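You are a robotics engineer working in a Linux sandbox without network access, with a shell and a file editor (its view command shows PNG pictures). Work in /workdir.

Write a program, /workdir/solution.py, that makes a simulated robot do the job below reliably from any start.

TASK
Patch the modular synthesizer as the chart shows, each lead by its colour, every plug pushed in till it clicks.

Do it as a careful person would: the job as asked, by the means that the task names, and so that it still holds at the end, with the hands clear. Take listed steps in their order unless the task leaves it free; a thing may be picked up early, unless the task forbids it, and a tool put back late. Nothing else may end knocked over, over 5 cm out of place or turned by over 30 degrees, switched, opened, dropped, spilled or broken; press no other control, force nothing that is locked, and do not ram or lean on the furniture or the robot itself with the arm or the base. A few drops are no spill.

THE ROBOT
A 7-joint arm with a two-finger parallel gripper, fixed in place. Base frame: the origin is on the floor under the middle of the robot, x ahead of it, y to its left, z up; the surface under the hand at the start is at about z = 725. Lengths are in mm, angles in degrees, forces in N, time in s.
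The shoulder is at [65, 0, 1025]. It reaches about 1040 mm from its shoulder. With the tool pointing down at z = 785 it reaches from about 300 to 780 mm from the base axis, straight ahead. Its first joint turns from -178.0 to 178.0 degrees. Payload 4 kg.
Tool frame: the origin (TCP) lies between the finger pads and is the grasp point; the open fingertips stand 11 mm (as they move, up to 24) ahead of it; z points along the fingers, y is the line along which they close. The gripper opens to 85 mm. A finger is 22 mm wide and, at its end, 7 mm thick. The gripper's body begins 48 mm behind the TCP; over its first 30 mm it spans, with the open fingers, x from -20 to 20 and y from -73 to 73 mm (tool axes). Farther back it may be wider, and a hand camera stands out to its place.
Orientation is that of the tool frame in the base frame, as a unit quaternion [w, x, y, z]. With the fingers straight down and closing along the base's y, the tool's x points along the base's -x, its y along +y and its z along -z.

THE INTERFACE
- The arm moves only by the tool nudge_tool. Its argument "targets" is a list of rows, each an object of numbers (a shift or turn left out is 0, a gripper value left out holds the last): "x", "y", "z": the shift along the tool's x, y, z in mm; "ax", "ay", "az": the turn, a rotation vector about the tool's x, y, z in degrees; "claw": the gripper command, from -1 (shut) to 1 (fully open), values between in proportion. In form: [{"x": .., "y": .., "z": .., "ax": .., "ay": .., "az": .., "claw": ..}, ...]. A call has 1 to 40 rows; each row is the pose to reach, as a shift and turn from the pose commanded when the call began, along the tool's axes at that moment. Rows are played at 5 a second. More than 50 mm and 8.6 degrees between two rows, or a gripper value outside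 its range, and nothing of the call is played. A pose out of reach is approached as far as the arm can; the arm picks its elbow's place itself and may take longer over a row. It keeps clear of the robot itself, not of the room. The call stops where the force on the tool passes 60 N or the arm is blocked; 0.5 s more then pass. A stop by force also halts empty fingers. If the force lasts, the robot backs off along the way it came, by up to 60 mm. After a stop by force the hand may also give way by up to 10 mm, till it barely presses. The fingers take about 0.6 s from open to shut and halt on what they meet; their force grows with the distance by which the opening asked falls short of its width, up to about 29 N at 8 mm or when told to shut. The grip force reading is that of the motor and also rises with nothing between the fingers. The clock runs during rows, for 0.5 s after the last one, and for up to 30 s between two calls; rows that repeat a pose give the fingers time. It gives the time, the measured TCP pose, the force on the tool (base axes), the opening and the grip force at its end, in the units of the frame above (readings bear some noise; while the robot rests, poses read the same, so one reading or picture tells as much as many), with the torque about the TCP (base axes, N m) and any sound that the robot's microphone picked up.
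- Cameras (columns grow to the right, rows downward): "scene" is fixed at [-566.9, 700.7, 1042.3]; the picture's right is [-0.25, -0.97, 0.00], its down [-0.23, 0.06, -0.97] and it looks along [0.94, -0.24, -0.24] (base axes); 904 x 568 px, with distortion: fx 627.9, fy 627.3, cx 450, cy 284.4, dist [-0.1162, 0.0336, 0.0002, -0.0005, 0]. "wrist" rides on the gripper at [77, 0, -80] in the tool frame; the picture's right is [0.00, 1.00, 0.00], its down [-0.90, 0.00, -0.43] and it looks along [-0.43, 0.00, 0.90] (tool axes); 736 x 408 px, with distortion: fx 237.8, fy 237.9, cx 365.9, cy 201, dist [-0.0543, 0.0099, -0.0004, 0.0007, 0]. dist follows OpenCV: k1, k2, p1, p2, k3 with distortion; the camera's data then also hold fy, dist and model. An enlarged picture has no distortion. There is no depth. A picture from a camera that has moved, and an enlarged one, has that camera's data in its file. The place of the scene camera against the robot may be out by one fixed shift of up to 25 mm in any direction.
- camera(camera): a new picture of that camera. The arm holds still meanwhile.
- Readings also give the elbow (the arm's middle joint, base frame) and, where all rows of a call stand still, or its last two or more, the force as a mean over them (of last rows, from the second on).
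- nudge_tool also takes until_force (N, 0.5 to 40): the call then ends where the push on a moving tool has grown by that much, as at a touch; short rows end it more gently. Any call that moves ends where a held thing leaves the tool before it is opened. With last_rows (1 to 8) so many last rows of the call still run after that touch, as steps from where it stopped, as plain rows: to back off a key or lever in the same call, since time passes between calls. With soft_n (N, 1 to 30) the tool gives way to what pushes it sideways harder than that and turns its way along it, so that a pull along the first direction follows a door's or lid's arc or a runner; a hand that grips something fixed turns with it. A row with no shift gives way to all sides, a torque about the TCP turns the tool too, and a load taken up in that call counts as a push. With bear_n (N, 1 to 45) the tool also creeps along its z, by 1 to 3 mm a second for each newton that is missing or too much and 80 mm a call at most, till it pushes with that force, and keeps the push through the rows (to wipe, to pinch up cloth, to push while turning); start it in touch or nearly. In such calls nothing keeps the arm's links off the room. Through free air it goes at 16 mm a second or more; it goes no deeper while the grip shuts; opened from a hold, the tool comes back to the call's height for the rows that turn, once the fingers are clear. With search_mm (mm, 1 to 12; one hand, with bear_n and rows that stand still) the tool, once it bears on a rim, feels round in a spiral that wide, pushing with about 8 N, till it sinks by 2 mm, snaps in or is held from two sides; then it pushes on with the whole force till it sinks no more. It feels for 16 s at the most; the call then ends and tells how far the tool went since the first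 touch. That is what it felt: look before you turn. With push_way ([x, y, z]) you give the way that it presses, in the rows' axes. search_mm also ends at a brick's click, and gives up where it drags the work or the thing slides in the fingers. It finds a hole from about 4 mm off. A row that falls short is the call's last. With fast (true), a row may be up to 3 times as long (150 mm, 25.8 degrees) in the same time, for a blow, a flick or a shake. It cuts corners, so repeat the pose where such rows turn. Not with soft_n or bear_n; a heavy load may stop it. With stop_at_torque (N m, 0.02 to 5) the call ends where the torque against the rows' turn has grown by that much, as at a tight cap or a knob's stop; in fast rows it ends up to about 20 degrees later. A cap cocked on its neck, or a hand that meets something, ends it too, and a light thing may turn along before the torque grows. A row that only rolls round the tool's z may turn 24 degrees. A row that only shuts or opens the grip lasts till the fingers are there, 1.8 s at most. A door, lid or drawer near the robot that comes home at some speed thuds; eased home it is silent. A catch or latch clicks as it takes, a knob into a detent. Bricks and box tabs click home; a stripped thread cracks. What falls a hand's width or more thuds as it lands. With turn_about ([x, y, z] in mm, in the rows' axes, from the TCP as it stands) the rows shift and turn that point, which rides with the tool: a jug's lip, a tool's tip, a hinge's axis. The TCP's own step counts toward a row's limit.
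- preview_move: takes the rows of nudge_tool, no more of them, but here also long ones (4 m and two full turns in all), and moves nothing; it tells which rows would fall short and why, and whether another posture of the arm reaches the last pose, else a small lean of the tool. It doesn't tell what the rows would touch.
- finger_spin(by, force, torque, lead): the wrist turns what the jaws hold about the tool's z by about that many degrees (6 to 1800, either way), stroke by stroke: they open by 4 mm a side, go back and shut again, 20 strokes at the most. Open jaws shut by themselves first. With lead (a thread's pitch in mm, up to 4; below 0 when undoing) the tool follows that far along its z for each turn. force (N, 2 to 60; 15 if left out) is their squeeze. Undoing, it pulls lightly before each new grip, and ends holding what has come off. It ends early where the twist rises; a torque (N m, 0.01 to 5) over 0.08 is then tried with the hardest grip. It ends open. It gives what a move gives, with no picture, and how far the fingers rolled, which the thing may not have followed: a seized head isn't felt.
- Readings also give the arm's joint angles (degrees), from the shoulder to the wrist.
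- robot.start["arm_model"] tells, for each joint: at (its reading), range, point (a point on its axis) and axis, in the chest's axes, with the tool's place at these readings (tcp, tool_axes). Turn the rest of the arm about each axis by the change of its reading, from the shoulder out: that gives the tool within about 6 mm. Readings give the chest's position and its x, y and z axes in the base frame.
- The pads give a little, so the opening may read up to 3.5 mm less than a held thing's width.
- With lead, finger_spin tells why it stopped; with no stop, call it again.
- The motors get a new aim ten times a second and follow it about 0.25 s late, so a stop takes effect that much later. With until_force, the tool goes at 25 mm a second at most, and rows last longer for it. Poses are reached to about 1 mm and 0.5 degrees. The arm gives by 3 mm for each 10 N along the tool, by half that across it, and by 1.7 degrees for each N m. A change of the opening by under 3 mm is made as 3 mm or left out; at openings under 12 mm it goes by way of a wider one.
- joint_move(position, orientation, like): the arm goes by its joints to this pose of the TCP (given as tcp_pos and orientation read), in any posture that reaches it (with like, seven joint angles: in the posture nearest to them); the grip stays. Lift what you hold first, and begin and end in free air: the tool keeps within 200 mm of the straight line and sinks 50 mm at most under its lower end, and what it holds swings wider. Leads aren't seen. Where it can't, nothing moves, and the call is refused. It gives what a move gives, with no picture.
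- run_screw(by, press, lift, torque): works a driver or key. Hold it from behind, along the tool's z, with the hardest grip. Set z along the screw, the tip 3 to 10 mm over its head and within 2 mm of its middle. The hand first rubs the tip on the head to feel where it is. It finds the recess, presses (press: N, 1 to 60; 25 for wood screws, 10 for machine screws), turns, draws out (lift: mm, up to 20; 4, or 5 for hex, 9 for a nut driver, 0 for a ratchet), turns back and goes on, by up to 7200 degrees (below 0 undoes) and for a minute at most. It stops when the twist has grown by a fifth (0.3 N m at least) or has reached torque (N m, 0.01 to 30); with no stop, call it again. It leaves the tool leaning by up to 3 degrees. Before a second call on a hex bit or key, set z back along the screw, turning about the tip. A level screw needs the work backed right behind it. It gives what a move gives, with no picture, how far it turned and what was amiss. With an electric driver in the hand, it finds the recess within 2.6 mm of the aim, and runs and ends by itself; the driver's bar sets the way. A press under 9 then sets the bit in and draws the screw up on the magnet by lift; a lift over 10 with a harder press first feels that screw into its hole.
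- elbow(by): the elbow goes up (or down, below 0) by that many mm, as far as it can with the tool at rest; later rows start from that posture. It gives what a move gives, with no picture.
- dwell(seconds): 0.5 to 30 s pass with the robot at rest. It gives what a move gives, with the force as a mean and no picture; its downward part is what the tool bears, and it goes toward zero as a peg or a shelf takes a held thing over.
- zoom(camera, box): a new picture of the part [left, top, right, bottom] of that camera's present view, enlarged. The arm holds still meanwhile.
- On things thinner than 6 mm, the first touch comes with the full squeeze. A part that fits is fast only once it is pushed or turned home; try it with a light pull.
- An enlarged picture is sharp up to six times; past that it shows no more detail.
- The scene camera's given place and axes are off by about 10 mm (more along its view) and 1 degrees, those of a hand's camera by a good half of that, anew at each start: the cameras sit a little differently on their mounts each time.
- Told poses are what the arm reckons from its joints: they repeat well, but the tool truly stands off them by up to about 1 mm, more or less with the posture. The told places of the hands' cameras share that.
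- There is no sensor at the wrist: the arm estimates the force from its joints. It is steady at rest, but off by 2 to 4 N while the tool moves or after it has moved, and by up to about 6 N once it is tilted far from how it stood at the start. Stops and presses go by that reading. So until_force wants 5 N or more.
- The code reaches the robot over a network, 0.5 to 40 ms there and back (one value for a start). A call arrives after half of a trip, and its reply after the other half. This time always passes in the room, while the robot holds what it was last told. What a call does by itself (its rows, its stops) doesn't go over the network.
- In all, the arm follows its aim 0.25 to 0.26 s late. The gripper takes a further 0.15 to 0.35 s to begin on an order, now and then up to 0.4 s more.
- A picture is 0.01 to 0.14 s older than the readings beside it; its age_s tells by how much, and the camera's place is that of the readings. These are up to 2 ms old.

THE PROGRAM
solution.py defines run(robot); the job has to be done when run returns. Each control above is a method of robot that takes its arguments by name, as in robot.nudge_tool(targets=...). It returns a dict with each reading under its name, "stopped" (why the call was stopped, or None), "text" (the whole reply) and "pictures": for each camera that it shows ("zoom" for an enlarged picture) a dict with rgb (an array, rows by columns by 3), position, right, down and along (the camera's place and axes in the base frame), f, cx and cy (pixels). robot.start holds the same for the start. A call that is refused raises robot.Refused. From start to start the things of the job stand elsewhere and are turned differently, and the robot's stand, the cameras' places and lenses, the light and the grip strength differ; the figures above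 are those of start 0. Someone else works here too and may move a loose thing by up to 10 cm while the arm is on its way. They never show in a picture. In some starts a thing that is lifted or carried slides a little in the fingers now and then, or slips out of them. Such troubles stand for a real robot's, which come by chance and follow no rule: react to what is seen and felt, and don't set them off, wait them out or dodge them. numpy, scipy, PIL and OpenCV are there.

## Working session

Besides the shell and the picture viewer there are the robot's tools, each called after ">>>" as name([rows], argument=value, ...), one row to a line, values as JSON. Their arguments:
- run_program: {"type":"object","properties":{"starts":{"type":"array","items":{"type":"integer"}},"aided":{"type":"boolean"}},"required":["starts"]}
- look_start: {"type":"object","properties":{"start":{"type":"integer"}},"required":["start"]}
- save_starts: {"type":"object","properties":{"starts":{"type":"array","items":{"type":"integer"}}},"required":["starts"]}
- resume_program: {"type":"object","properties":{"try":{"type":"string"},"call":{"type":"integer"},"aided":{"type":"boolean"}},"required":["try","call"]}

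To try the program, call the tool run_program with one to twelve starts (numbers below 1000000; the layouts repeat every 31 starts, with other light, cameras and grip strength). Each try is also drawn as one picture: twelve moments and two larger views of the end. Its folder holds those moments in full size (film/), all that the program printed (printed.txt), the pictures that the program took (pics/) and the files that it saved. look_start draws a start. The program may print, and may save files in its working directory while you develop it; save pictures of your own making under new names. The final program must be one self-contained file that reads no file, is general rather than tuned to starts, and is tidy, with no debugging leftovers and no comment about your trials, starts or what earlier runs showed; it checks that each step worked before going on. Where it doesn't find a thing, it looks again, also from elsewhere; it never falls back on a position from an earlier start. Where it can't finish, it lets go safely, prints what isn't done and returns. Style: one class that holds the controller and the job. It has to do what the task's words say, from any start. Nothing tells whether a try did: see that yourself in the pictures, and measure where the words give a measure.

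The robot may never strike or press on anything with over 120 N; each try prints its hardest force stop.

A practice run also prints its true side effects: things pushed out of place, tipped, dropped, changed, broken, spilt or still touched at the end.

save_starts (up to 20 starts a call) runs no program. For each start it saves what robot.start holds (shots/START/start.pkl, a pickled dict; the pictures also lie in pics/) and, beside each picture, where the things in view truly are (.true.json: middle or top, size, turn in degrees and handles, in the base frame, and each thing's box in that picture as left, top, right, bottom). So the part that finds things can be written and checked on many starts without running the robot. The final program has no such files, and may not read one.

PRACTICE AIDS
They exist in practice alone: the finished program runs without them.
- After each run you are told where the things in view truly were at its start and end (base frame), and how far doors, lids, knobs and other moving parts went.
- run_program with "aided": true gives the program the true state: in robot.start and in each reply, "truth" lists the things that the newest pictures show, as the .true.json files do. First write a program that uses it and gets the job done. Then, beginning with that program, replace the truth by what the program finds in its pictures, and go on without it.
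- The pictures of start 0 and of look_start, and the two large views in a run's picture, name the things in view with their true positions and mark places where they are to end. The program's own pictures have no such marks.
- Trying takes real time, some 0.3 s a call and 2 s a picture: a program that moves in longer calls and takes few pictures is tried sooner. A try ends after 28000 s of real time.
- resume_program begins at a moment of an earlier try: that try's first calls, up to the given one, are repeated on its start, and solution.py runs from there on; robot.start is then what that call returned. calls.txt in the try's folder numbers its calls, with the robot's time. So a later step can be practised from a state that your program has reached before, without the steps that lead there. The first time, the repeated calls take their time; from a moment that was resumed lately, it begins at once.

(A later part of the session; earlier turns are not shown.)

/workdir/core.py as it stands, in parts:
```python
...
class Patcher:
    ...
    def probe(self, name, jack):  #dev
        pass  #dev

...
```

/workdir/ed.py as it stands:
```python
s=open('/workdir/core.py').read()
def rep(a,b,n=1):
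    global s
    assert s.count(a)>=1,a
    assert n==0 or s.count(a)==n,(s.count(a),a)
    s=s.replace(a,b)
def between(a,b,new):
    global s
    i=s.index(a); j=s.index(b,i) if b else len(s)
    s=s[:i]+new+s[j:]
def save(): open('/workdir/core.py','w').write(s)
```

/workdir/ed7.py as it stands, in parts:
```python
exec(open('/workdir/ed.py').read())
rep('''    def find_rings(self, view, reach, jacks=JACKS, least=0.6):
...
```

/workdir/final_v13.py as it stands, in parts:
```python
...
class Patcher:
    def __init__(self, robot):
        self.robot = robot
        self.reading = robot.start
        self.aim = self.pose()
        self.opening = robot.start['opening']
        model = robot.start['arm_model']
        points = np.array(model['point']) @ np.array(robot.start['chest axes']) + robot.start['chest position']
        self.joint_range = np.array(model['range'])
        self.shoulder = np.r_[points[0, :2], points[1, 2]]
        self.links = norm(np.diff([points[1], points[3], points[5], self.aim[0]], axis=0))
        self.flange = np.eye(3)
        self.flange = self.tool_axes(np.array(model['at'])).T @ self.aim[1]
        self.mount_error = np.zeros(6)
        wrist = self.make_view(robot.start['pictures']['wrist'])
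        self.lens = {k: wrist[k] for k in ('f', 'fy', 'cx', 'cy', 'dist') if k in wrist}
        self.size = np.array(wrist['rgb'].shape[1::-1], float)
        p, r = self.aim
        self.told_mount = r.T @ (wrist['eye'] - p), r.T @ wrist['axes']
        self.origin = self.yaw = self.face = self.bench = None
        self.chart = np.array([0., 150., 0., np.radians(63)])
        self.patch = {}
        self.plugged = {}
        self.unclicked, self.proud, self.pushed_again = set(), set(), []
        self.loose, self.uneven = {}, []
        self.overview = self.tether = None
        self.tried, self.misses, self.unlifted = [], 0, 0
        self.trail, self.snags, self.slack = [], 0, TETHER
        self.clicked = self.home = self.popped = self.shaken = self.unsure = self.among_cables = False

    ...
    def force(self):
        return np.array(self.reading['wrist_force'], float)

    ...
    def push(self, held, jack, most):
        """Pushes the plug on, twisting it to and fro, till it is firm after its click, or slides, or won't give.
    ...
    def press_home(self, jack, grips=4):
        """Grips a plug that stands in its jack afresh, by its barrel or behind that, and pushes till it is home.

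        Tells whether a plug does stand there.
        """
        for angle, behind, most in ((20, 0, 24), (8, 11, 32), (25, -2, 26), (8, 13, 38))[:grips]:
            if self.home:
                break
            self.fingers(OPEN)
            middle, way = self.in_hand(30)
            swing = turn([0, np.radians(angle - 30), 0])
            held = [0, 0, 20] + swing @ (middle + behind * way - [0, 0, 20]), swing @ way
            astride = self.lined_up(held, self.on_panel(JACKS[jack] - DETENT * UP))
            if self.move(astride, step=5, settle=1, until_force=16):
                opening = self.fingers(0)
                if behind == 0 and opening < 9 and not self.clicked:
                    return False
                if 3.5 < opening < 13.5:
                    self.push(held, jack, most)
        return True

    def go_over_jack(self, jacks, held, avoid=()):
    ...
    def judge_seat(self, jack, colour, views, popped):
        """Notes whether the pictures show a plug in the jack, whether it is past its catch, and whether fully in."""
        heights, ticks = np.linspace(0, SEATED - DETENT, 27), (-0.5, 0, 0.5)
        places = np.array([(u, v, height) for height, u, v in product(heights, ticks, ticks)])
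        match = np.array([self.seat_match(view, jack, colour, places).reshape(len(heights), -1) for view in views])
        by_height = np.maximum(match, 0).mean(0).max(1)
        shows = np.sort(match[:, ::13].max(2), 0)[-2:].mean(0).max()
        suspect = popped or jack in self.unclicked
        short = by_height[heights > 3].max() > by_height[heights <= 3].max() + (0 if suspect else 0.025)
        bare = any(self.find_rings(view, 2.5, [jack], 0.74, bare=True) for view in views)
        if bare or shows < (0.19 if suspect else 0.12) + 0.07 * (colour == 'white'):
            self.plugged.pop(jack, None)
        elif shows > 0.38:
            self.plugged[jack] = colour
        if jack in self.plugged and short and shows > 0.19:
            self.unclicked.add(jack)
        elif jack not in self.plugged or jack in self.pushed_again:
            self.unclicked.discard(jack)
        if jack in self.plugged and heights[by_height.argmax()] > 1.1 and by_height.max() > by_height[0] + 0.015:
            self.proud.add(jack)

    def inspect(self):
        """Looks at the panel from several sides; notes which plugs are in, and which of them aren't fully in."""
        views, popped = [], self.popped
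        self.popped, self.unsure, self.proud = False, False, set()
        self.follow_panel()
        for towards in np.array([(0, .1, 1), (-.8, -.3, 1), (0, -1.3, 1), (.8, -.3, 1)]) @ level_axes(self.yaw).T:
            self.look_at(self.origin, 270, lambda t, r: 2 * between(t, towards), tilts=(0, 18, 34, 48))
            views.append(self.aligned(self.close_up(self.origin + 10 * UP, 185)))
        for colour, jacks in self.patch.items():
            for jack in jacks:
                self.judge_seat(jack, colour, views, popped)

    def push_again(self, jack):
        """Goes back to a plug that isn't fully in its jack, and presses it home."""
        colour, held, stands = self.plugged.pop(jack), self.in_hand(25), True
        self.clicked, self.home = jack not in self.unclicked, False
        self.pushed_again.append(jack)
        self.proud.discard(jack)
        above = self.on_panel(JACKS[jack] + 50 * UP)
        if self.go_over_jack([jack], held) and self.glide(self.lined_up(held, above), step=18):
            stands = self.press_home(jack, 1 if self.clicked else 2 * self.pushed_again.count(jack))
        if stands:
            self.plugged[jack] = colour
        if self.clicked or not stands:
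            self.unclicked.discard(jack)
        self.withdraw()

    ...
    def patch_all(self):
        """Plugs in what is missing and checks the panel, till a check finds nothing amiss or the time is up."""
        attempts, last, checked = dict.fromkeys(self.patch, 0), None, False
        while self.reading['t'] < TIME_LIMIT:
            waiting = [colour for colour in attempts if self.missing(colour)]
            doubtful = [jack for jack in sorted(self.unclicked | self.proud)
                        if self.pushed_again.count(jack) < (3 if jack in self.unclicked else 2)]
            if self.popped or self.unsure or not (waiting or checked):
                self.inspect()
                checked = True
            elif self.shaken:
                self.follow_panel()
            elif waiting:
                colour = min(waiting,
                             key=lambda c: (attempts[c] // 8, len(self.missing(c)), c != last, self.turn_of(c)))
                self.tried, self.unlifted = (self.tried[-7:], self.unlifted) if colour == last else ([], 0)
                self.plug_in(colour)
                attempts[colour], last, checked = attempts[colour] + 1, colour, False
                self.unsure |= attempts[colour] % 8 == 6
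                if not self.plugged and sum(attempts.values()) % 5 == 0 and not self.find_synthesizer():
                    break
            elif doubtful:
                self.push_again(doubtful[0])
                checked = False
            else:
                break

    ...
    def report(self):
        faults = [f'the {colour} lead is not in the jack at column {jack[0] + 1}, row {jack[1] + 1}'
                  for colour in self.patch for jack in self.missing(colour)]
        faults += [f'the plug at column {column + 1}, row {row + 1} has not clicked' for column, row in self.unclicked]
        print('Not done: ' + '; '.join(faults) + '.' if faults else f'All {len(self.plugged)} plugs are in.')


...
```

View /workdir/v/a.jpg

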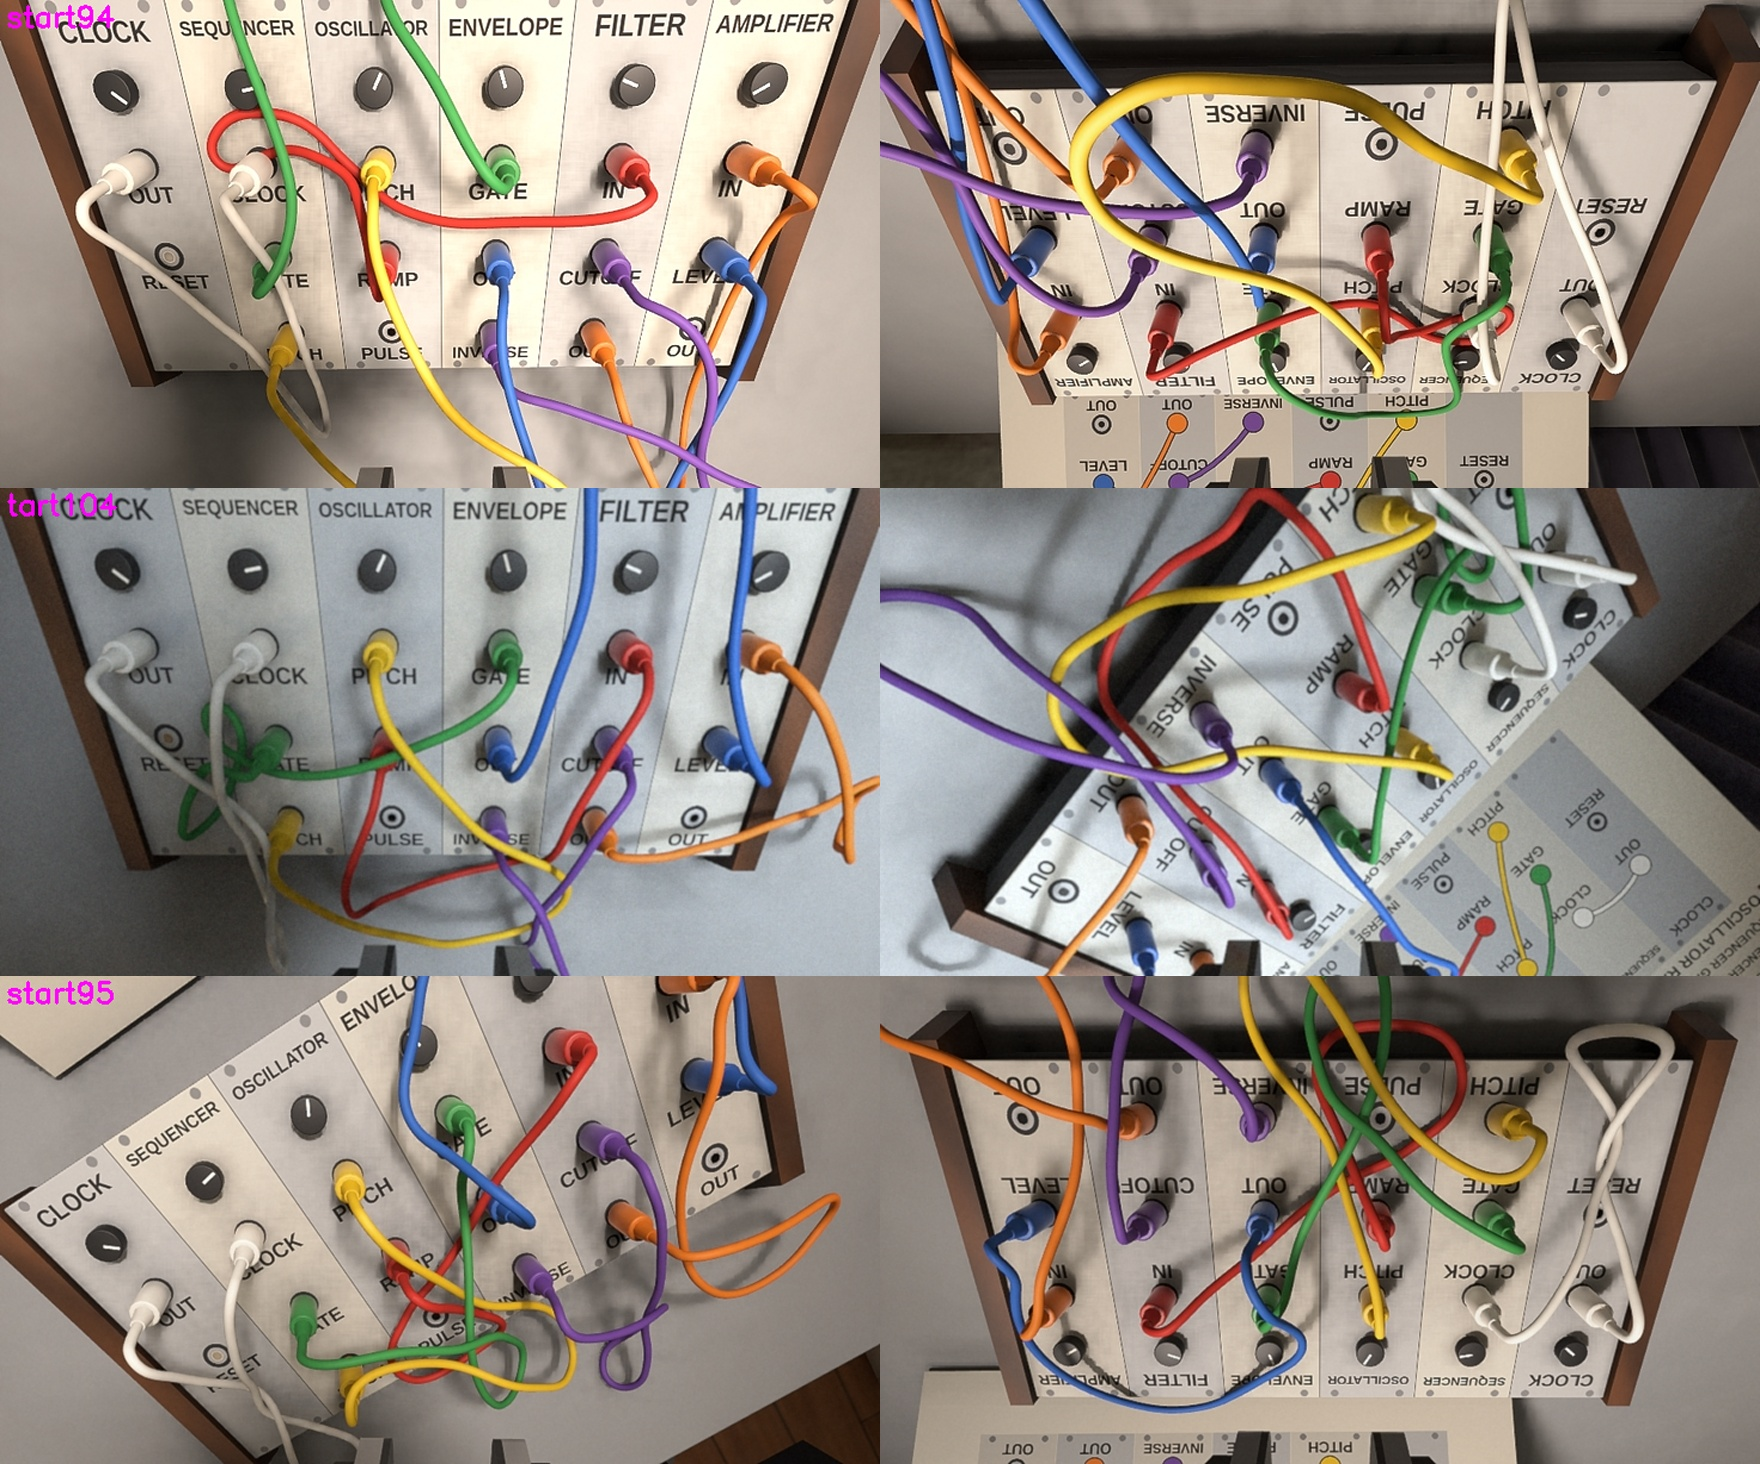

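```bash
cd /workdir; cat > ed8.py <<'P'
exec(open('/workdir/ed.py').read())
rep("self.unclicked, self.proud, self.pushed_again = set(), set(), []","self.unclicked, self.proud, self.pushed_again = set(), {}, []")
rep("            self.proud.add(jack)\n","            self.proud[jack] = heights[by_height.argmax()]\n")
rep("self.popped, self.unsure, self.proud = False, False, set()","self.popped, self.unsure, self.proud = False, False, {}")
rep('''        """Goes back to a plug that isn't fully in its jack, and presses it home."""
''','''        """Goes back to a plug that isn't fully in its jack and presses it home; if it is stuck, with more force."""
''')
rep('''        self.clicked, self.home = jack not in self.unclicked, False
''','''        stuck = self.proud.pop(jack, 0) > 1.8 and jack in self.pushed_again
        self.clicked, self.home = not (stuck or jack in self.unclicked), False
''')
rep("        self.proud.discard(jack)\n","")
rep("sorted(self.unclicked | self.proud)","sorted({*self.unclicked, *self.proud})")
rep('''        print('Not done: \'''','''        faults += [f'the plug at column {column + 1}, row {row + 1} stands {height:.1f} mm out of its jack'
                   for (column, row), height in self.proud.items()]
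        print('Not done: \'''')
rep('''                    self.push(held, jack, most)
''','''                    self.push(held, jack, most)
                    self.probe('grip', jack)  #dev
''')
save()
P
python ed8.py; python build.py final_v14.py; diff final_v13.py final_v14.py; cat resume.json
```

```text
UNDEFINED in swings {'product'}
UNDEFINED in aligned {'product'}
UNDEFINED in judge_seat {'product'}
UNDEFINED in run {'error'}
undefined attrs set() unused set()
lines 2243 long 0
220c220
<         self.unclicked, self.proud, self.pushed_again = set(), set(), []
---
>         self.unclicked, self.proud, self.pushed_again = set(), {}, []
2140c2140
<             self.proud.add(jack)
---
>             self.proud[jack] = heights[by_height.argmax()]
2145c2145
<         self.popped, self.unsure, self.proud = False, False, set()
---
>         self.popped, self.unsure, self.proud = False, False, {}
2155c2155
<         """Goes back to a plug that isn't fully in its jack, and presses it home."""
---
>         """Goes back to a plug that isn't fully in its jack and presses it home; if it is stuck, with more force."""
2157c2157,2158
<         self.clicked, self.home = jack not in self.unclicked, False
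---
>         stuck = self.proud.pop(jack, 0) > 1.8 and jack in self.pushed_again
>         self.clicked, self.home = not (stuck or jack in self.unclicked), False
2159d2159
<         self.proud.discard(jack)
2182c2182
<             doubtful = [jack for jack in sorted(self.unclicked | self.proud)
---
>             doubtful = [jack for jack in sorted({*self.unclicked, *self.proud})
2236a2237,2238
>         faults += [f'the plug at column {column + 1}, row {row + 1} stands {height:.1f} mm out of its jack'
>                    for (column, row), height in self.proud.items()]
{"start":31,"call":86,"state":"/workdir/runs/019_start31/d/state87.pkl","first":"/workdir/runs/019_start31/start.pkl","stopped":true,"f":"attempts","args":[["green","red"],420]}
```

>>> save_starts(starts=[94])

```text
shots/94: start.pkl, pics/000_scene.true.json, pics/000_wrist.true.json
```

```bash
cd /workdir && ls && diff final_v13.py final_v14.py; cmp solution.py final_v13.py; wc -l solution.py; cat stub.py
```

```text
__pycache__
at.py
ba0.py
build.py
core.py
core_old.py
core_v1.py
core_v10.py
core_v11.py
core_v12.py
core_v13.py
core_v2.py
core_v3.py
core_v4.py
core_v5.py
core_v6.py
core_v7.py
core_v8.py
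core_v9.py
dev.py
devrun.py
e1.py
e2.py
e5.py
e6.py
ed.py
ed1.py
ed2.py
ed3.py
ed4.py
ed5.py
ed6.py
ed7.py
ed8.py
empty.pkl
endviews.py
ev.py
exp.py
f0.py
final.py
final_v10.py
final_v12.py
final_v13.py
final_v14.py
lg.sh
links.pkl
m.jpg
m.png
mont.py
pic.sh
pics
previews.pkl
resume.json
runs
s1.txt
s2.txt
seats.py
shots
skel.npy
solution.py
start0
stub.py
sum.sh
t.py
t10.py
t11.py
t12.py
t13.py
t14.py
t15.py
t2.py
t20.py
t21.py
t22.py
t23.py
t24.py
t25.py
t26.py
t27.py
t3.py
t30.py
t31.py
t32.py
t4.py
t40.py
t41.py
t42.py
t43.py
t44.py
t45.py
t46.py
t5.py
t50.py
t51.py
t52.py
t53.py
t54.py
t55.py
t56.py
t57.py
t58.py
t59.py
t6.py
t60.py
t61.py
t62.py
t63.py
t64.py
t65.py
t66.py
t67.py
t68.py
t69.py
t7.py
t70.py
t71.py
t8.py
t9.py
te.py
tf.py
th.py
th2.py
th3.py
tr.py
tw.py
v
220c220
<         self.unclicked, self.proud, self.pushed_again = set(), set(), []
---
>         self.unclicked, self.proud, self.pushed_again = set(), {}, []
2140c2140
<             self.proud.add(jack)
---
>             self.proud[jack] = heights[by_height.argmax()]
2145c2145
<         self.popped, self.unsure, self.proud = False, False, set()
---
>         self.popped, self.unsure, self.proud = False, False, {}
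2155c2155
<         """Goes back to a plug that isn't fully in its jack, and presses it home."""
---
>         """Goes back to a plug that isn't fully in its jack and presses it home; if it is stuck, with more force."""
2157c2157,2158
<         self.clicked, self.home = jack not in self.unclicked, False
---
>         stuck = self.proud.pop(jack, 0) > 1.8 and jack in self.pushed_again
>         self.clicked, self.home = not (stuck or jack in self.unclicked), False
2159d2159
<         self.proud.discard(jack)
2182c2182
<             doubtful = [jack for jack in sorted(self.unclicked | self.proud)
---
>             doubtful = [jack for jack in sorted({*self.unclicked, *self.proud})
2236a2237,2238
>         faults += [f'the plug at column {column + 1}, row {row + 1} stands {height:.1f} mm out of its jack'
>                    for (column, row), height in self.proud.items()]
2241 solution.py
import sys
sys.path.insert(0,'/workdir')
from devrun import run
```

```bash
cd /workdir && sed -n 2085,2245p final_v14.py; cat devrun.py; cat resume.json; nproc
```

```text
    def plug_in(self, colour):
        """Makes one attempt to put a loose plug of the colour into a jack that the chart gives it."""
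        twin = [jack for jack in self.patch[colour] if jack in self.plugged]
        self.tether, self.slack = self.on_panel(JACKS[twin[0]] + 35 * UP) if twin else None, TETHER
        held = self.pick_up(colour)
        self.unlifted = 0 if held else self.unlifted + 1
        for regrips in range(4):
            held = held and self.insert(colour, held)
            if held is None or self.reading['opening'] < 1:
                break
            if regrips == 3 or self.misses >= 2:
                self.lay_down(colour, held)
                break
            held = self.regrip(colour, held)
        self.tether, self.misses, self.uneven = None, 0, []
        self.withdraw()

    def seat_match(self, view, jack, colour, places):
        """How well a picture shows a plug in the jack, at each of these places from where it is when fully in."""
        middles = self.on_panel(JACKS[jack] + (TIP - SEATED) * UP + places)
        ways = np.tile(-self.normal(), (len(places), 1))
        edges, parts = self.edge_match(view, middles, ways, 0.7)
        match = edges[:, ~np.isin(parts, (METAL, POINT))].mean(1)
        if colour == 'white':
            return match
        return 0.45 * match + 0.55 * self.colour_match(view, colour, middles, ways, 0.7)

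    def aligned(self, view):
        """The view with its eye shifted so that it fits the plugs on the panel, if there are enough to go by."""
        if len(self.plugged) < 4:
            return view
        ticks = np.arange(-2, 2.1, 0.25)
        shifts = np.array(list(product(ticks, ticks, [0])))
        match = sum(self.seat_match(view, jack, colour, shifts) for jack, colour in self.plugged.items())
        return dict(view, eye=view['eye'] - panel_axes(self.yaw) @ shifts[match.argmax()])

    def judge_seat(self, jack, colour, views, popped):
        """Notes whether the pictures show a plug in the jack, whether it is past its catch, and whether fully in."""
        heights, ticks = np.linspace(0, SEATED - DETENT, 27), (-0.5, 0, 0.5)
        places = np.array([(u, v, height) for height, u, v in product(heights, ticks, ticks)])
        match = np.array([self.seat_match(view, jack, colour, places).reshape(len(heights), -1) for view in views])
        by_height = np.maximum(match, 0).mean(0).max(1)
        shows = np.sort(match[:, ::13].max(2), 0)[-2:].mean(0).max()
        suspect = popped or jack in self.unclicked
        short = by_height[heights > 3].max() > by_height[heights <= 3].max() + (0 if suspect else 0.025)
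        bare = any(self.find_rings(view, 2.5, [jack], 0.74, bare=True) for view in views)
        if bare or shows < (0.19 if suspect else 0.12) + 0.07 * (colour == 'white'):
            self.plugged.pop(jack, None)
        elif shows > 0.38:
            self.plugged[jack] = colour
        if jack in self.plugged and short and shows > 0.19:
            self.unclicked.add(jack)
        elif jack not in self.plugged or jack in self.pushed_again:
            self.unclicked.discard(jack)
        if jack in self.plugged and heights[by_height.argmax()] > 1.1 and by_height.max() > by_height[0] + 0.015:
            self.proud[jack] = heights[by_height.argmax()]

    def inspect(self):
        """Looks at the panel from several sides; notes which plugs are in, and which of them aren't fully in."""
        views, popped = [], self.popped
        self.popped, self.unsure, self.proud = False, False, {}
        self.follow_panel()
        for towards in np.array([(0, .1, 1), (-.8, -.3, 1), (0, -1.3, 1), (.8, -.3, 1)]) @ level_axes(self.yaw).T:
            self.look_at(self.origin, 270, lambda t, r: 2 * between(t, towards), tilts=(0, 18, 34, 48))
            views.append(self.aligned(self.close_up(self.origin + 10 * UP, 185)))
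        for colour, jacks in self.patch.items():
            for jack in jacks:
                self.judge_seat(jack, colour, views, popped)

    def push_again(self, jack):
        """Goes back to a plug that isn't fully in its jack and presses it home; if it is stuck, with more force."""
        colour, held, stands = self.plugged.pop(jack), self.in_hand(25), True
        stuck = self.proud.pop(jack, 0) > 1.8 and jack in self.pushed_again
        self.clicked, self.home = not (stuck or jack in self.unclicked), False
        self.pushed_again.append(jack)
        above = self.on_panel(JACKS[jack] + 50 * UP)
        if self.go_over_jack([jack], held) and self.glide(self.lined_up(held, above), step=18):
            stands = self.press_home(jack, 1 if self.clicked else 2 * self.pushed_again.count(jack))
        if stands:
            self.plugged[jack] = colour
        if self.clicked or not stands:
            self.unclicked.discard(jack)
        self.withdraw()

    def missing(self, colour):
        return [jack for jack in self.patch[colour] if jack not in self.plugged]

    def turn_of(self, colour):
        """Leads that lie in front of the panel go first, before other leads hang over them."""
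        places = [(*self.table_place(place), like) for like, place in self.loose.get(colour, [])[:2]]
        return min((abs(u) + 0.5 * v + 500 * max(0.5 - like, 0) for u, v, _, like in places), default=np.inf)

    def patch_all(self):
        """Plugs in what is missing and checks the panel, till a check finds nothing amiss or the time is up."""
        attempts, last, checked = dict.fromkeys(self.patch, 0), None, False
        while self.reading['t'] < TIME_LIMIT:
            waiting = [colour for colour in attempts if self.missing(colour)]
            doubtful = [jack for jack in sorted({*self.unclicked, *self.proud})
                        if self.pushed_again.count(jack) < (3 if jack in self.unclicked else 2)]
            if self.popped or self.unsure or not (waiting or checked):
                self.inspect()
                checked = True
            elif self.shaken:
                self.follow_panel()
            elif waiting:
                colour = min(waiting,
                             key=lambda c: (attempts[c] // 8, len(self.missing(c)), c != last, self.turn_of(c)))
                self.tried, self.unlifted = (self.tried[-7:], self.unlifted) if colour == last else ([], 0)
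                self.plug_in(colour)
                attempts[colour], last, checked = attempts[colour] + 1, colour, False
                self.unsure |= attempts[colour] % 8 == 6
                if not self.plugged and sum(attempts.values()) % 5 == 0 and not self.find_synthesizer():
                    break
            elif doubtful:
                self.push_again(doubtful[0])
                checked = False
            else:
                break

    def let_go(self):
        """Sets down whatever the fingers hold, and draws the hand clear."""
        self.aim, self.tether, self.unsure = self.pose(), None, True
        if self.opening <= HOLDING:
            self.among_cables = True
            self.lower()
        self.withdraw()

    def run(self):
        self.fingers(OPEN)
        if not self.find_synthesizer():
            print('Nothing is patched: the synthesizer was not found.')
            return
        if not self.read_chart():
            print('Nothing is patched: the chart could not be read.')
            return
        for u, v in ((240, -30), (0, -130), (-240, -30)):
            self.look_at(self.on_table([u, v, 0]), 330)
            self.survey()
        for _ in range(3):
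            try:
                self.patch_all()
                break
            except self.robot.Refused as error:
                print(f'The robot refused a call: {error}')
                self.let_go()
        self.look_at(self.origin, 430, tilts=(0, 18))
        self.report()

    def report(self):
        faults = [f'the {colour} lead is not in the jack at column {jack[0] + 1}, row {jack[1] + 1}'
                  for colour in self.patch for jack in self.missing(colour)]
        faults += [f'the plug at column {column + 1}, row {row + 1} has not clicked' for column, row in self.unclicked]
        faults += [f'the plug at column {column + 1}, row {row + 1} stands {height:.1f} mm out of its jack'
                   for (column, row), height in self.proud.items()]
        print('Not done: ' + '; '.join(faults) + '.' if faults else f'All {len(self.plugged)} plugs are in.')


def run(robot):
    Patcher(robot).run()
import sys, os, time, pickle, traceback
import numpy as np, cv2
import core
from core import *
core.TIME_LIMIT=3200.
def fmt(x):
    if isinstance(x,(float,np.floating)): return '%.2f'%x
    if isinstance(x,np.ndarray):
        if x.ndim==0: return fmt(float(x))
        if x.ndim>1: return '['+' '.join(fmt(a) for a in x)+']'
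        m=np.abs(x).max(initial=0); f='%.0f' if len(x)==7 else '%.2f' if m<=1.5 else '%.1f'
        return '['+' '.join(f%a for a in x)+']'
    if isinstance(x,(list,tuple)): return '('+' '.join(fmt(a) for a in x)+')'
    return str(x)
def overlay(c,view,plugs=(),marks=(),dots=()):
    im=view['rgb'][:,:,::-1].copy()
    for m in dots: cv2.circle(im,tuple(int(round(a)) for a in project(view,m)),2,(255,0,255),-1)
    for m,mid,way in plugs:
        pts,_,_=c.outline(mid[None],way[None],view['eye'])
        for x,y in project(view,pts[0]): cv2.circle(im,(int(x*8),int(y*8)),8,(255,0,255),-1,cv2.LINE_AA,3)
        x,y=project(view,mid); cv2.putText(im,'%.2f'%m,(int(x)+40,int(y)),0,.6,(255,255,0),2)
    for m in marks:
        x,y=project(view,m); cv2.circle(im,(int(x),int(y)),14,(255,0,255),1)
    return im
class Counter:
    def __init__(s,r): s.r=r; s.n=0; s.start=r.start; s.Refused=r.Refused; s.trace=open('trace.pkl','wb')
    def __getattr__(s,k):
        f=getattr(s.r,k)
        def g(**kw):
            s.n+=1; out=f(**kw)
            if k in('nudge_tool','elbow','joint_move','preview_move'):
                pickle.dump((s.n,k,kw,{a:b for a,b in out.items() if a!='pictures'}),s.trace); s.trace.flush()
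            return out
        return g
STATE=('origin','yaw','mount_error','chart','patch','plugged','loose','opening','aim','tried','unclicked','tether','face','slack','among_cables','pushed_again','trail','snags','bench','unlifted','uneven','proud')
class Dev(Patcher):
    def __init__(s,robot):
        s.log=open('log.txt','w'); s.k=0; os.makedirs('d',exist_ok=True); s.t0=time.time()
        super().__init__(Counter(robot))
    def state(s): return {k:getattr(s,k) for k in STATE if hasattr(s,k)}
    def note(s,*w):
        print('%d'%s.robot.n,*[fmt(x) for x in w],file=s.log,flush=True)
        if w[0]=='=====': pickle.dump(s.state(),open('d/state%d.pkl'%s.robot.n,'wb'))
    def ask(s,control,**kw):
        r=super().ask(control,**kw); s.truth=r.get('truth'); return r
    def probe(s,name,jack):
        if 'truth' not in s.robot.start: return
        s.close_up(s.on_panel(JACKS[jack]+12*UP),40)
        P=[(np.array(t['centre'])-s.on_panel(JACKS[jack]))@panel_axes(s.yaw) for t in (s.truth or []) if t['name']=='patch plug']
        P=sorted(P,key=lambda p:norm(p[:2]))
        s.note('PROBE',name,jack,P[0] if P else None,s.clicked,s.home)
    def show(s,name,view,plugs=(),marks=(),dots=()):
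        if view is None:
            sc=s.make_view(s.first['pictures']['scene'] if hasattr(s,'first') else s.robot.start['pictures']['scene'],False)
            x,y=project(sc,s.on_table([0,-40,80])); h=sc['f']*330/norm(s.origin-sc['eye'])
            box=[int(max(0,x-h)),int(max(0,y-h*.6)),int(min(904,x+h)),int(min(568,y+h*.6))]
            view=s.make_view(s.ask('zoom',camera='scene',box=box)['pictures']['zoom'],False)
        n='d/%04d_%s'%(s.robot.n,name)
        cv2.imwrite(n+'.jpg',overlay(s,view,plugs,marks,dots))
        pickle.dump(dict(view={k:v for k,v in view.items() if k in('rgb','f','fy','cx','cy','dist','told','eye','axes','pose','opening')},plugs=list(plugs),pose=s.pose(),state=s.state()),open(n+'.pkl','wb'))
def run(robot):
    job=None
    if robot.start['t']>0:
        import json,exp
        job=json.load(open('/workdir/resume.json')); now=robot.start
        robot.start=first=pickle.load(open('/workdir/shots/%d/start.pkl'%(job['start']%31),'rb')) if 'first' not in job else pickle.load(open(job['first'],'rb'))
    else: pickle.dump(robot.start,open('start.pkl','wb'))
    c=Dev(robot)
    if job:
        d=pickle.load(open(job['state'],'rb'))
        for k,v in d.get('state',d).items(): setattr(c,k,v)
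        c.first=first; c.reading=now; c.robot.n=job['call']
        if job.get('stopped'): c.aim=c.pose()
        if 'tcp_pos' not in now or job.get('dwell'): c.reading=robot.dwell(seconds=0.5)
    if not job and os.path.exists('/workdir/mode.txt'):
        import exp; job=dict(f=open('/workdir/mode.txt').read().strip())
    try: getattr(exp,job['f'])(c,*job.get('args',[])) if job else c.run()
    except Exception:
        traceback.print_exc(file=c.log); print(traceback.format_exc()[-600:])
    print('t %.0f real %.0f cpu %.0f calls %d'%(c.reading['t'],time.time()-c.t0,time.process_time(),c.robot.n)); c.log.close()
class Fake:
    Refused=Exception
    def __init__(s,n=0): s.start=pickle.load(open('/workdir/shots/%d/start.pkl'%n,'rb'))
def offline(f=None,n=0,verbose=True):
    c=Patcher(Fake(n))
    if verbose: c.note=lambda *w: print(*[fmt(x) for x in w])
    if f is None: return c
    d=pickle.load(open(f,'rb'))
    for k,v in d.get('state',d).items(): setattr(c,k,v)
    return c,d
{"start":31,"call":86,"state":"/workdir/runs/019_start31/d/state87.pkl","first":"/workdir/runs/019_start31/start.pkl","stopped":true,"f":"attempts","args":[["green","red"],420]}
2
```

```bash
cd /workdir && cat t62.py; sed -n 185,235p final_v14.py; grep -n "^def " exp.py; tail -5 runs/029_start94/calls.txt; cat runs/029_start94/printed.txt | tail -30; ls runs/029_start94
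```

```text
from seats import *
import os
def data(run):
    f='v/seat_%s.pkl'%os.path.basename(run)
    if os.path.exists(f): return pickle.load(open(f,'rb'))
    c,view,Z=setup(run); c.place_panel(view(Z[-5]),1.5); V=[view(f) for f in Z[-4:]]
    d=(c.origin,c.yaw,c.mount_error,V); pickle.dump(d,open(f,'wb')); return d
def sm(c,view,jack,colour,places,gap):
    middles,ways=c.on_panel(JACKS[jack]+places+[0,0,TIP-SEATED]),np.tile(-c.normal(),(len(places),1))
    edges,parts=c.edge_match(view,middles,ways,gap)
    match=edges[:,~np.isin(parts,(METAL,POINT))].mean(1)
    if colour!='white': match=0.45*match+0.55*c.colour_match(view,colour,middles,ways,gap)
    return match
def grid(*a): return np.array(list(product(*a)))
if __name__=='__main__':
  gap=float(sys.argv[1]); lat=float(sys.argv[2])
  for run in sys.argv[3:]:
    c=Patcher(Fake(0)); c.origin,c.yaw,c.mount_error,V=data(run); c.patch=PATCH
    J=[(j,col) for col,js in PATCH.items() for j in js]
    offs=[]
    for v in V:
        g=grid(np.arange(-2,2.01,.25),np.arange(-2,2.01,.25),[0])
        offs.append(g[sum(sm(c,v,j,col,g,gap) for j,col in J).argmax()])
    D=np.arange(-1.5,6.6,.25); t=np.linspace(-lat,lat,3); g=grid(t,t,D); out=[]
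    for j,col in J:
        b=np.mean([np.maximum(sm(c,v,j,col,g+o,gap),0) for v,o in zip(V,offs)],0).reshape(9,-1).max(0)
        out.append('%s%4.1f'%(col[0],D[b.argmax()])+('*' if D[b.argmax()]>.8 else ' '))
    print(run[-2:],' '.join(out),'|',' '.join('%.1f'%norm(o) for o in offs),flush=True)
        step = 12 + 0.2 * max(-high[2], 0)
        ticks = [np.linspace(a, b, 1 + int(np.ceil((b - a) / step))) for a, b in zip(low, high)]
        grid = np.stack(np.meshgrid(*ticks), -1).reshape(-1, 3)
        points.append(grid[(np.isclose(grid, low) | np.isclose(grid, high)).sum(1) >= 2])
    return np.vstack(points)


def box_distance(offsets):
    """Distance from a convex solid, given the distances from its faces along the last axis."""
    return norm(np.maximum(offsets, 0)) + np.minimum(offsets.max(-1), 0)


class Patcher:
    def __init__(self, robot):
        self.robot = robot
        self.reading = robot.start
        self.aim = self.pose()
        self.opening = robot.start['opening']
        model = robot.start['arm_model']
        points = np.array(model['point']) @ np.array(robot.start['chest axes']) + robot.start['chest position']
        self.joint_range = np.array(model['range'])
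        self.shoulder = np.r_[points[0, :2], points[1, 2]]
        self.links = norm(np.diff([points[1], points[3], points[5], self.aim[0]], axis=0))
        self.flange = np.eye(3)
        self.flange = self.tool_axes(np.array(model['at'])).T @ self.aim[1]
        self.mount_error = np.zeros(6)
        wrist = self.make_view(robot.start['pictures']['wrist'])
        self.lens = {k: wrist[k] for k in ('f', 'fy', 'cx', 'cy', 'dist') if k in wrist}
        self.size = np.array(wrist['rgb'].shape[1::-1], float)
        p, r = self.aim
        self.told_mount = r.T @ (wrist['eye'] - p), r.T @ wrist['axes']
        self.origin = self.yaw = self.face = self.bench = None
        self.chart = np.array([0., 150., 0., np.radians(63)])
        self.patch = {}
        self.plugged = {}
        self.unclicked, self.proud, self.pushed_again = set(), {}, []
        self.loose, self.uneven = {}, []
        self.overview = self.tether = None
        self.tried, self.misses, self.unlifted = [], 0, 0
        self.trail, self.snags, self.slack = [], 0, TETHER
        self.clicked = self.home = self.popped = self.shaken = self.unsure = self.among_cables = False

    # ---- The arm

    def ask(self, control, **arguments):
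        """Calls a control of the robot, notes a plug's click or its popping out, and tells of any mishap."""
        reply = getattr(self.robot, control)(**arguments)
        heard = str(reply.get('heard'))
        self.clicked |= 'snap' in heard or 'click' in heard
        self.popped |= 'pop' in heard
        for words, mishap in MISHAPS.items():
2:def retake(c,colour,angles):
9:def pivot(c,colour,held,opening,last=29):
28:def pivots(c,colour,tests):
34:def attempts(c,colours,limit):
39:def spoil(c,colour,mode,rng):
61:def hard(c):
80:def short(c):
85:def full(c):
1255 1823.9 s preview_move
1256 1826.0 s nudge_tool
1257 1826.0 s zoom
1258 1827.4 s preview_move
1259 1829.7 s nudge_tool
All 14 plugs are in.
calls.txt
film
film.png
pics
printed.txt
solution.py
```

```bash
cd /workdir && cat seats.py; sed -n 58,110p exp.py; grep -n "def press_home" -A75 final_v14.py; cat build.py; ls -la --time-style=full-iso runs/029_start9[3-6]/calls.txt runs/029_start94/pics | head -20
```

```text
import sys,json,glob,re
from devrun import *
from PIL import Image
PATCH=dict(white=[(0,0),(1,0)],yellow=[(1,2),(2,0)],green=[(1,1),(3,0)],red=[(2,1),(4,0)],purple=[(3,2),(4,1)],blue=[(3,1),(5,1)],orange=[(4,2),(5,0)])
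num=lambda f:int(re.search(r'/(\d+)_',f[f.index('pics'):]).group(1))
def setup(run):
    c=Patcher(Fake(0)); c.opening=OPEN
    def view(f):
        d=json.load(open(f[:-3]+'json')); d['rgb']=np.array(Image.open(f).convert('RGB'))
        v=c.make_view(d); r=v['told'][1]@c.told_mount[1].T; v['pose']=(v['told'][0]-r@c.told_mount[0],r); return v
    W=sorted(glob.glob(run+'/pics/*_wrist.png'),key=num); Z=sorted(glob.glob(run+'/pics/*_zoom.png'),key=num)
    _,c.origin,c.yaw=c.search_panel(view(W[1]),781+np.arange(-10,21,10.))
    S=[]
    for f in Z[:7]:
        v=view(f); r=c.find_rings(v,19)
        if len(r)>=5: S.append((v,r)); c.fit_panel(S)
    c.view_panel=lambda: view(Z[7])
    c.learn_face([c.corrected(v,c.mount_error) for v,_ in S]); c.patch=PATCH
    return c,view,Z
if __name__=='__main__':
  for run in sys.argv[1:]:
    c,view,Z=setup(run); o,y=c.origin,c.yaw
    c.place_panel(view(Z[-5]),1.5); V=[view(f) for f in Z[-4:]]
    out=[]
    for col,js in PATCH.items():
        for j in js:
            m=np.array([c.seat_match(v,j,col) for v in V]); b=np.maximum(m,0).mean(0).max((1,2))
            out.append('%s%.1f(%.2f)'%(col[0],b.argmax()*6.5/8,b.max()))
    print(run[-7:],'shift %.0f %.1f'%(norm(c.origin-o),np.degrees(c.yaw-y)),' '.join(out),flush=True)
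                ok=c.travel(path,25,7); break
        c.note('SPOILT',mode,ok,c.table_place(c.aim[0]))
    c.withdraw(); c.show('scene',None); c.tether=None; c.tried=[]; c.loose[colour]=[]
def hard(c):
    rng=np.random.default_rng(int(abs(sum(c.reading['tcp_pos']))*10))
    c.fingers(OPEN)
    if not(c.find_synthesizer() and c.read_chart()): return
    for u,v in ((240,-30),(0,-130),(-240,-30)):
        c.look_at(c.on_table([u,v,0]),330); c.survey()
    k=rng.integers(2)
    def go(colour,left):
        c.tried=[]; c.unlifted=0
        while len(c.missing(colour))>left and c.reading['t']<1000:
            if c.popped or c.unsure: c.inspect()
            elif c.shaken: c.follow_panel()
            else: c.tried=c.tried[-7:]; c.plug_in(colour)
    for colour in rng.permutation(list(c.patch)):
        colour=str(colour)
        if c.reading['t']>720: break
        go(colour,1); k+=1
        if len(c.missing(colour))==1 and c.reading['t']<850: spoil(c,colour,('wall','edge')[k%2],rng); go(colour,0)

def short(c):
    import core
    core.TIME_LIMIT=230.
    c.run()

def full(c):
    c.run()
    rng=np.random.default_rng(int(abs(sum(c.reading['tcp_pos']))*10))
    jacks=list(c.plugged)
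    c.note('#### FORCED')
    for k in rng.permutation(len(jacks))[:2]:
        if c.reading['t']>2400: break
        c.proud.add(jacks[k]); c.push_again(jacks[k])
    c.inspect(); c.report()
    c.look_at(c.origin,430,tilts=(0,18))
    for j in jacks: c.probe('end',j)
2002:    def press_home(self, jack, grips=4):
2003-        """Grips a plug that stands in its jack afresh, by its barrel or behind that, and pushes till it is home.
2004-
2005-        Tells whether a plug does stand there.
2006-        """
2007-        for angle, behind, most in ((20, 0, 24), (8, 11, 32), (25, -2, 26), (8, 13, 38))[:grips]:
2008-            if self.home:
2009-                break
2010-            self.fingers(OPEN)
2011-            middle, way = self.in_hand(30)
2012-            swing = turn([0, np.radians(angle - 30), 0])
2013-            held = [0, 0, 20] + swing @ (middle + behind * way - [0, 0, 20]), swing @ way
2014-            astride = self.lined_up(held, self.on_panel(JACKS[jack] - DETENT * UP))
2015-            if self.move(astride, step=5, settle=1, until_force=16):
2016-                opening = self.fingers(0)
2017-                if behind == 0 and opening < 9 and not self.clicked:
2018-                    return False
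2019-                if 3.5 < opening < 13.5:
2020-                    self.push(held, jack, most)
2021-        return True
2022-
2023-    def go_over_jack(self, jacks, held, avoid=()):
2024-        """Carries the hand to over one of the jacks; gives the seating, or None. Leans near avoid are costly."""
2025-        seatings = [(s['cost'] + self.jack_cost(jack, jacks, self.aim[0])
2026-                     + sum(40 * (between(s['r'][:, 1], other) < 35) for other in avoid), s)
2027-                    for jack in jacks for s in self.seatings(jack, held, self.aim[1], self.joints())[::2]]
2028-        for _, seating in cheapest(seatings, 12):
2029-            onward, seat = self.way_to_jack(self.aim, self.joints(), seating), (seating['p'], seating['r'])
2030-            q = self.can_follow(self.joints(), self.aim, onward and onward + [seat])
2031-            if q is not None and self.travel(onward, 25, 7):
2032-                self.among_cables = True
2033-                self.raise_elbow()
2034-                if self.in_reach([seat]):
2035-                    return seating
2036-        return None
2037-
2038-    def insert(self, colour, held):
2039-        """Carries the held plug to one of the jacks and pushes it home. Gives the hold if it still has it, or None."""
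2040-        missed = []
2041-        while len(missed) < 2 and self.fit_for_jack(held) and held[2] > 0.42:
2042-            seating = self.go_over_jack(self.missing(colour), held, missed)
2043-            if seating is None:
2044-                break
2045-            view = self.picture()
2046-            if self.has_shifted(view):
2047-                continue
2048-            jack, self.clicked, self.home = seating['jack'], False, False
2049-            entered, held = self.enter(colour, jack, held)
2050-            if entered:
2051-                if self.press_home(jack, 1 if self.clicked else 4):
2052-                    self.plugged[jack], self.tried = colour, []
2053-                    self.unclicked |= set() if self.clicked else {jack}
2054-                return None
2055-            self.misses, self.shaken = self.misses + 1, True
2056-            self.shift(np.clip(80 - self.tip_place(held, jack)[2], 5, 80) * self.normal())
2057-            if not self.holds():
2058-                self.unsure = True
2059-                return None
2060-            missed.append(seating['r'][:, 1])
2061-            held = self.look_at_held(colour, held)[0]
2062-        return held
2063-
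2064-    # ---- The job
2065-
2066-    def pick_up(self, colour):
2067-        """Finds a loose plug of the colour and takes it. Gives the hold, or None."""
2068-        doubtful = []
2069-        if self.tether is not None and self.unlifted >= 2:
2070-            self.haul(colour)
2071-        for plugs in self.find_plugs(colour):
2072-            costs = [min([plan[0] for plan in self.direct_plans(plug, self.joints())] + [170])
2073-                     + 100 * self.covered(plug) for plug in plugs]
2074-            for plug in (plugs[k] for k in np.argsort(costs)):
2075-                if plug['flat'] or self.confirm(plug):
2076-                    return self.take(plug)
2077-                untried = all(norm(plug['middle'] - middle) > 25 for middle, _ in self.tried)
import re,ast,sys
out=[]
for l in open('/workdir/core.py').read().split('\n'):
    t=l.strip()
    if t.endswith('#dev') or t.startswith(('self.note(','self.show(')) or re.match(r'(if|for) .*: self\.note\(',t): continue
    out.append(l.replace(' as refusal:',':'))
s=re.sub(r'\n\n\n+    (def|#)',r'\n\n    \1','\n'.join(out))
assert 'self.note' not in s and 'self.show' not in s
tree=ast.parse(s)
for f in ast.walk(tree):
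    if isinstance(f,ast.FunctionDef):
        st={n.id for n in ast.walk(f) if isinstance(n,ast.Name) and isinstance(n.ctx,ast.Store)}|{a.arg for a in f.args.args}
        ld={n.id for n in ast.walk(f) if isinstance(n,ast.Name) and isinstance(n.ctx,ast.Load)}
        if st-ld-{'_','self'}: print('unused in',f.name,st-ld-{'_','self'})
import builtins
top={n.id for x in tree.body if isinstance(x,ast.Assign) for n in ast.walk(x) if isinstance(n,ast.Name)}|{x.name for x in tree.body if hasattr(x,'name')}|{'np','cv2','least_squares','Rotation'}|set(dir(builtins))
cls=[x for x in tree.body if isinstance(x,ast.ClassDef)][0]
for f in cls.body+[x for x in tree.body if isinstance(x,ast.FunctionDef)]:
    st={n.id for n in ast.walk(f) if isinstance(n,ast.Name) and isinstance(n.ctx,ast.Store)}|{a.arg for n in ast.walk(f) if isinstance(n,ast.arguments) for a in n.args+n.kwonlyargs+[n.vararg,n.kwarg] if a}|{n.name for n in ast.walk(f) if isinstance(n,ast.FunctionDef)}
    ld={n.id for n in ast.walk(f) if isinstance(n,ast.Name) and isinstance(n.ctx,ast.Load)}
    if ld-st-top: print('UNDEFINED in',f.name,ld-st-top)
attrs=[n for n in ast.walk(cls) if isinstance(n,ast.Attribute) and isinstance(n.value,ast.Name) and n.value.id=='self']
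meth={f.name:f for f in cls.body if isinstance(f,ast.FunctionDef)}
defd={n.attr for n in attrs if isinstance(n.ctx,ast.Store)}|set(meth); used={n.attr for n in attrs if isinstance(n.ctx,ast.Load)}
print('undefined attrs',used-defd,'unused',defd-used-{'__init__','run'})
for n in ast.walk(cls):
    if isinstance(n,ast.Call) and isinstance(n.func,ast.Attribute) and isinstance(n.func.value,ast.Name) and n.func.value.id=='self' and n.func.attr in meth:
        a=meth[n.func.attr].args; names=[x.arg for x in a.args if x.arg!='self']
        if any(isinstance(x,ast.Starred) for x in n.args): continue
        given=len(n.args)+sum(k.arg in names for k in n.keywords)
        if given<len(names)-len(a.defaults) or (len(n.args)>len(names) and not a.vararg) or (not a.kwarg and any(k.arg not in names+[x.arg for x in a.kwonlyargs] for k in n.keywords)): print('BAD CALL',n.lineno,n.func.attr)
print('lines',s.count('\n'),'long',sum(len(l)>120 for l in s.split('\n')))
open(sys.argv[1] if len(sys.argv)>1 else '/workdir/final.py','w').write(s)
-rw-r--r-- 1 agent agent 24181 1970-01-01 00:00:00.000000000 +0000 runs/029_start93/calls.txt
-rw-r--r-- 1 agent agent 28957 1970-01-01 00:00:00.000000000 +0000 runs/029_start94/calls.txt
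-rw-r--r-- 1 agent agent 38594 1970-01-01 00:00:00.000000000 +0000 runs/029_start95/calls.txt
-rw-r--r-- 1 agent agent 42927 1970-01-01 00:00:00.000000000 +0000 runs/029_start96/calls.txt

runs/029_start94/pics:
total 76228
drwxr-xr-x 2 agent agent  20480 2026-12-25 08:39:01.306946871 +0000 .
drwxr-xr-x 4 agent agent   4096 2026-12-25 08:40:04.695942339 +0000 ..
-rw-r--r-- 1 agent agent    273 1970-01-01 00:00:00.000000000 +0000 000_scene.json
-rw-r--r-- 1 agent agent 668201 1970-01-01 00:00:00.000000000 +0000 000_scene.png
-rw-r--r-- 1 agent agent    273 1970-01-01 00:00:00.000000000 +0000 000_wrist.json
-rw-r--r-- 1 agent agent 365924 1970-01-01 00:00:00.000000000 +0000 000_wrist.png
-rw-r--r-- 1 agent agent    272 1970-01-01 00:00:00.000000000 +0000 002_scene.json
-rw-r--r-- 1 agent agent 668299 1970-01-01 00:00:00.000000000 +0000 002_scene.png
-rw-r--r-- 1 agent agent    275 1970-01-01 00:00:00.000000000 +0000 011_wrist.json
-rw-r--r-- 1 agent agent 388739 1970-01-01 00:00:00.000000000 +0000 011_wrist.png
-rw-r--r-- 1 agent agent    198 1970-01-01 00:00:00.000000000 +0000 017_zoom.json
-rw-r--r-- 1 agent agent 372913 1970-01-01 00:00:00.000000000 +0000 017_zoom.png
-rw-r--r-- 1 agent agent    195 1970-01-01 00:00:00.000000000 +0000 021_zoom.json
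```

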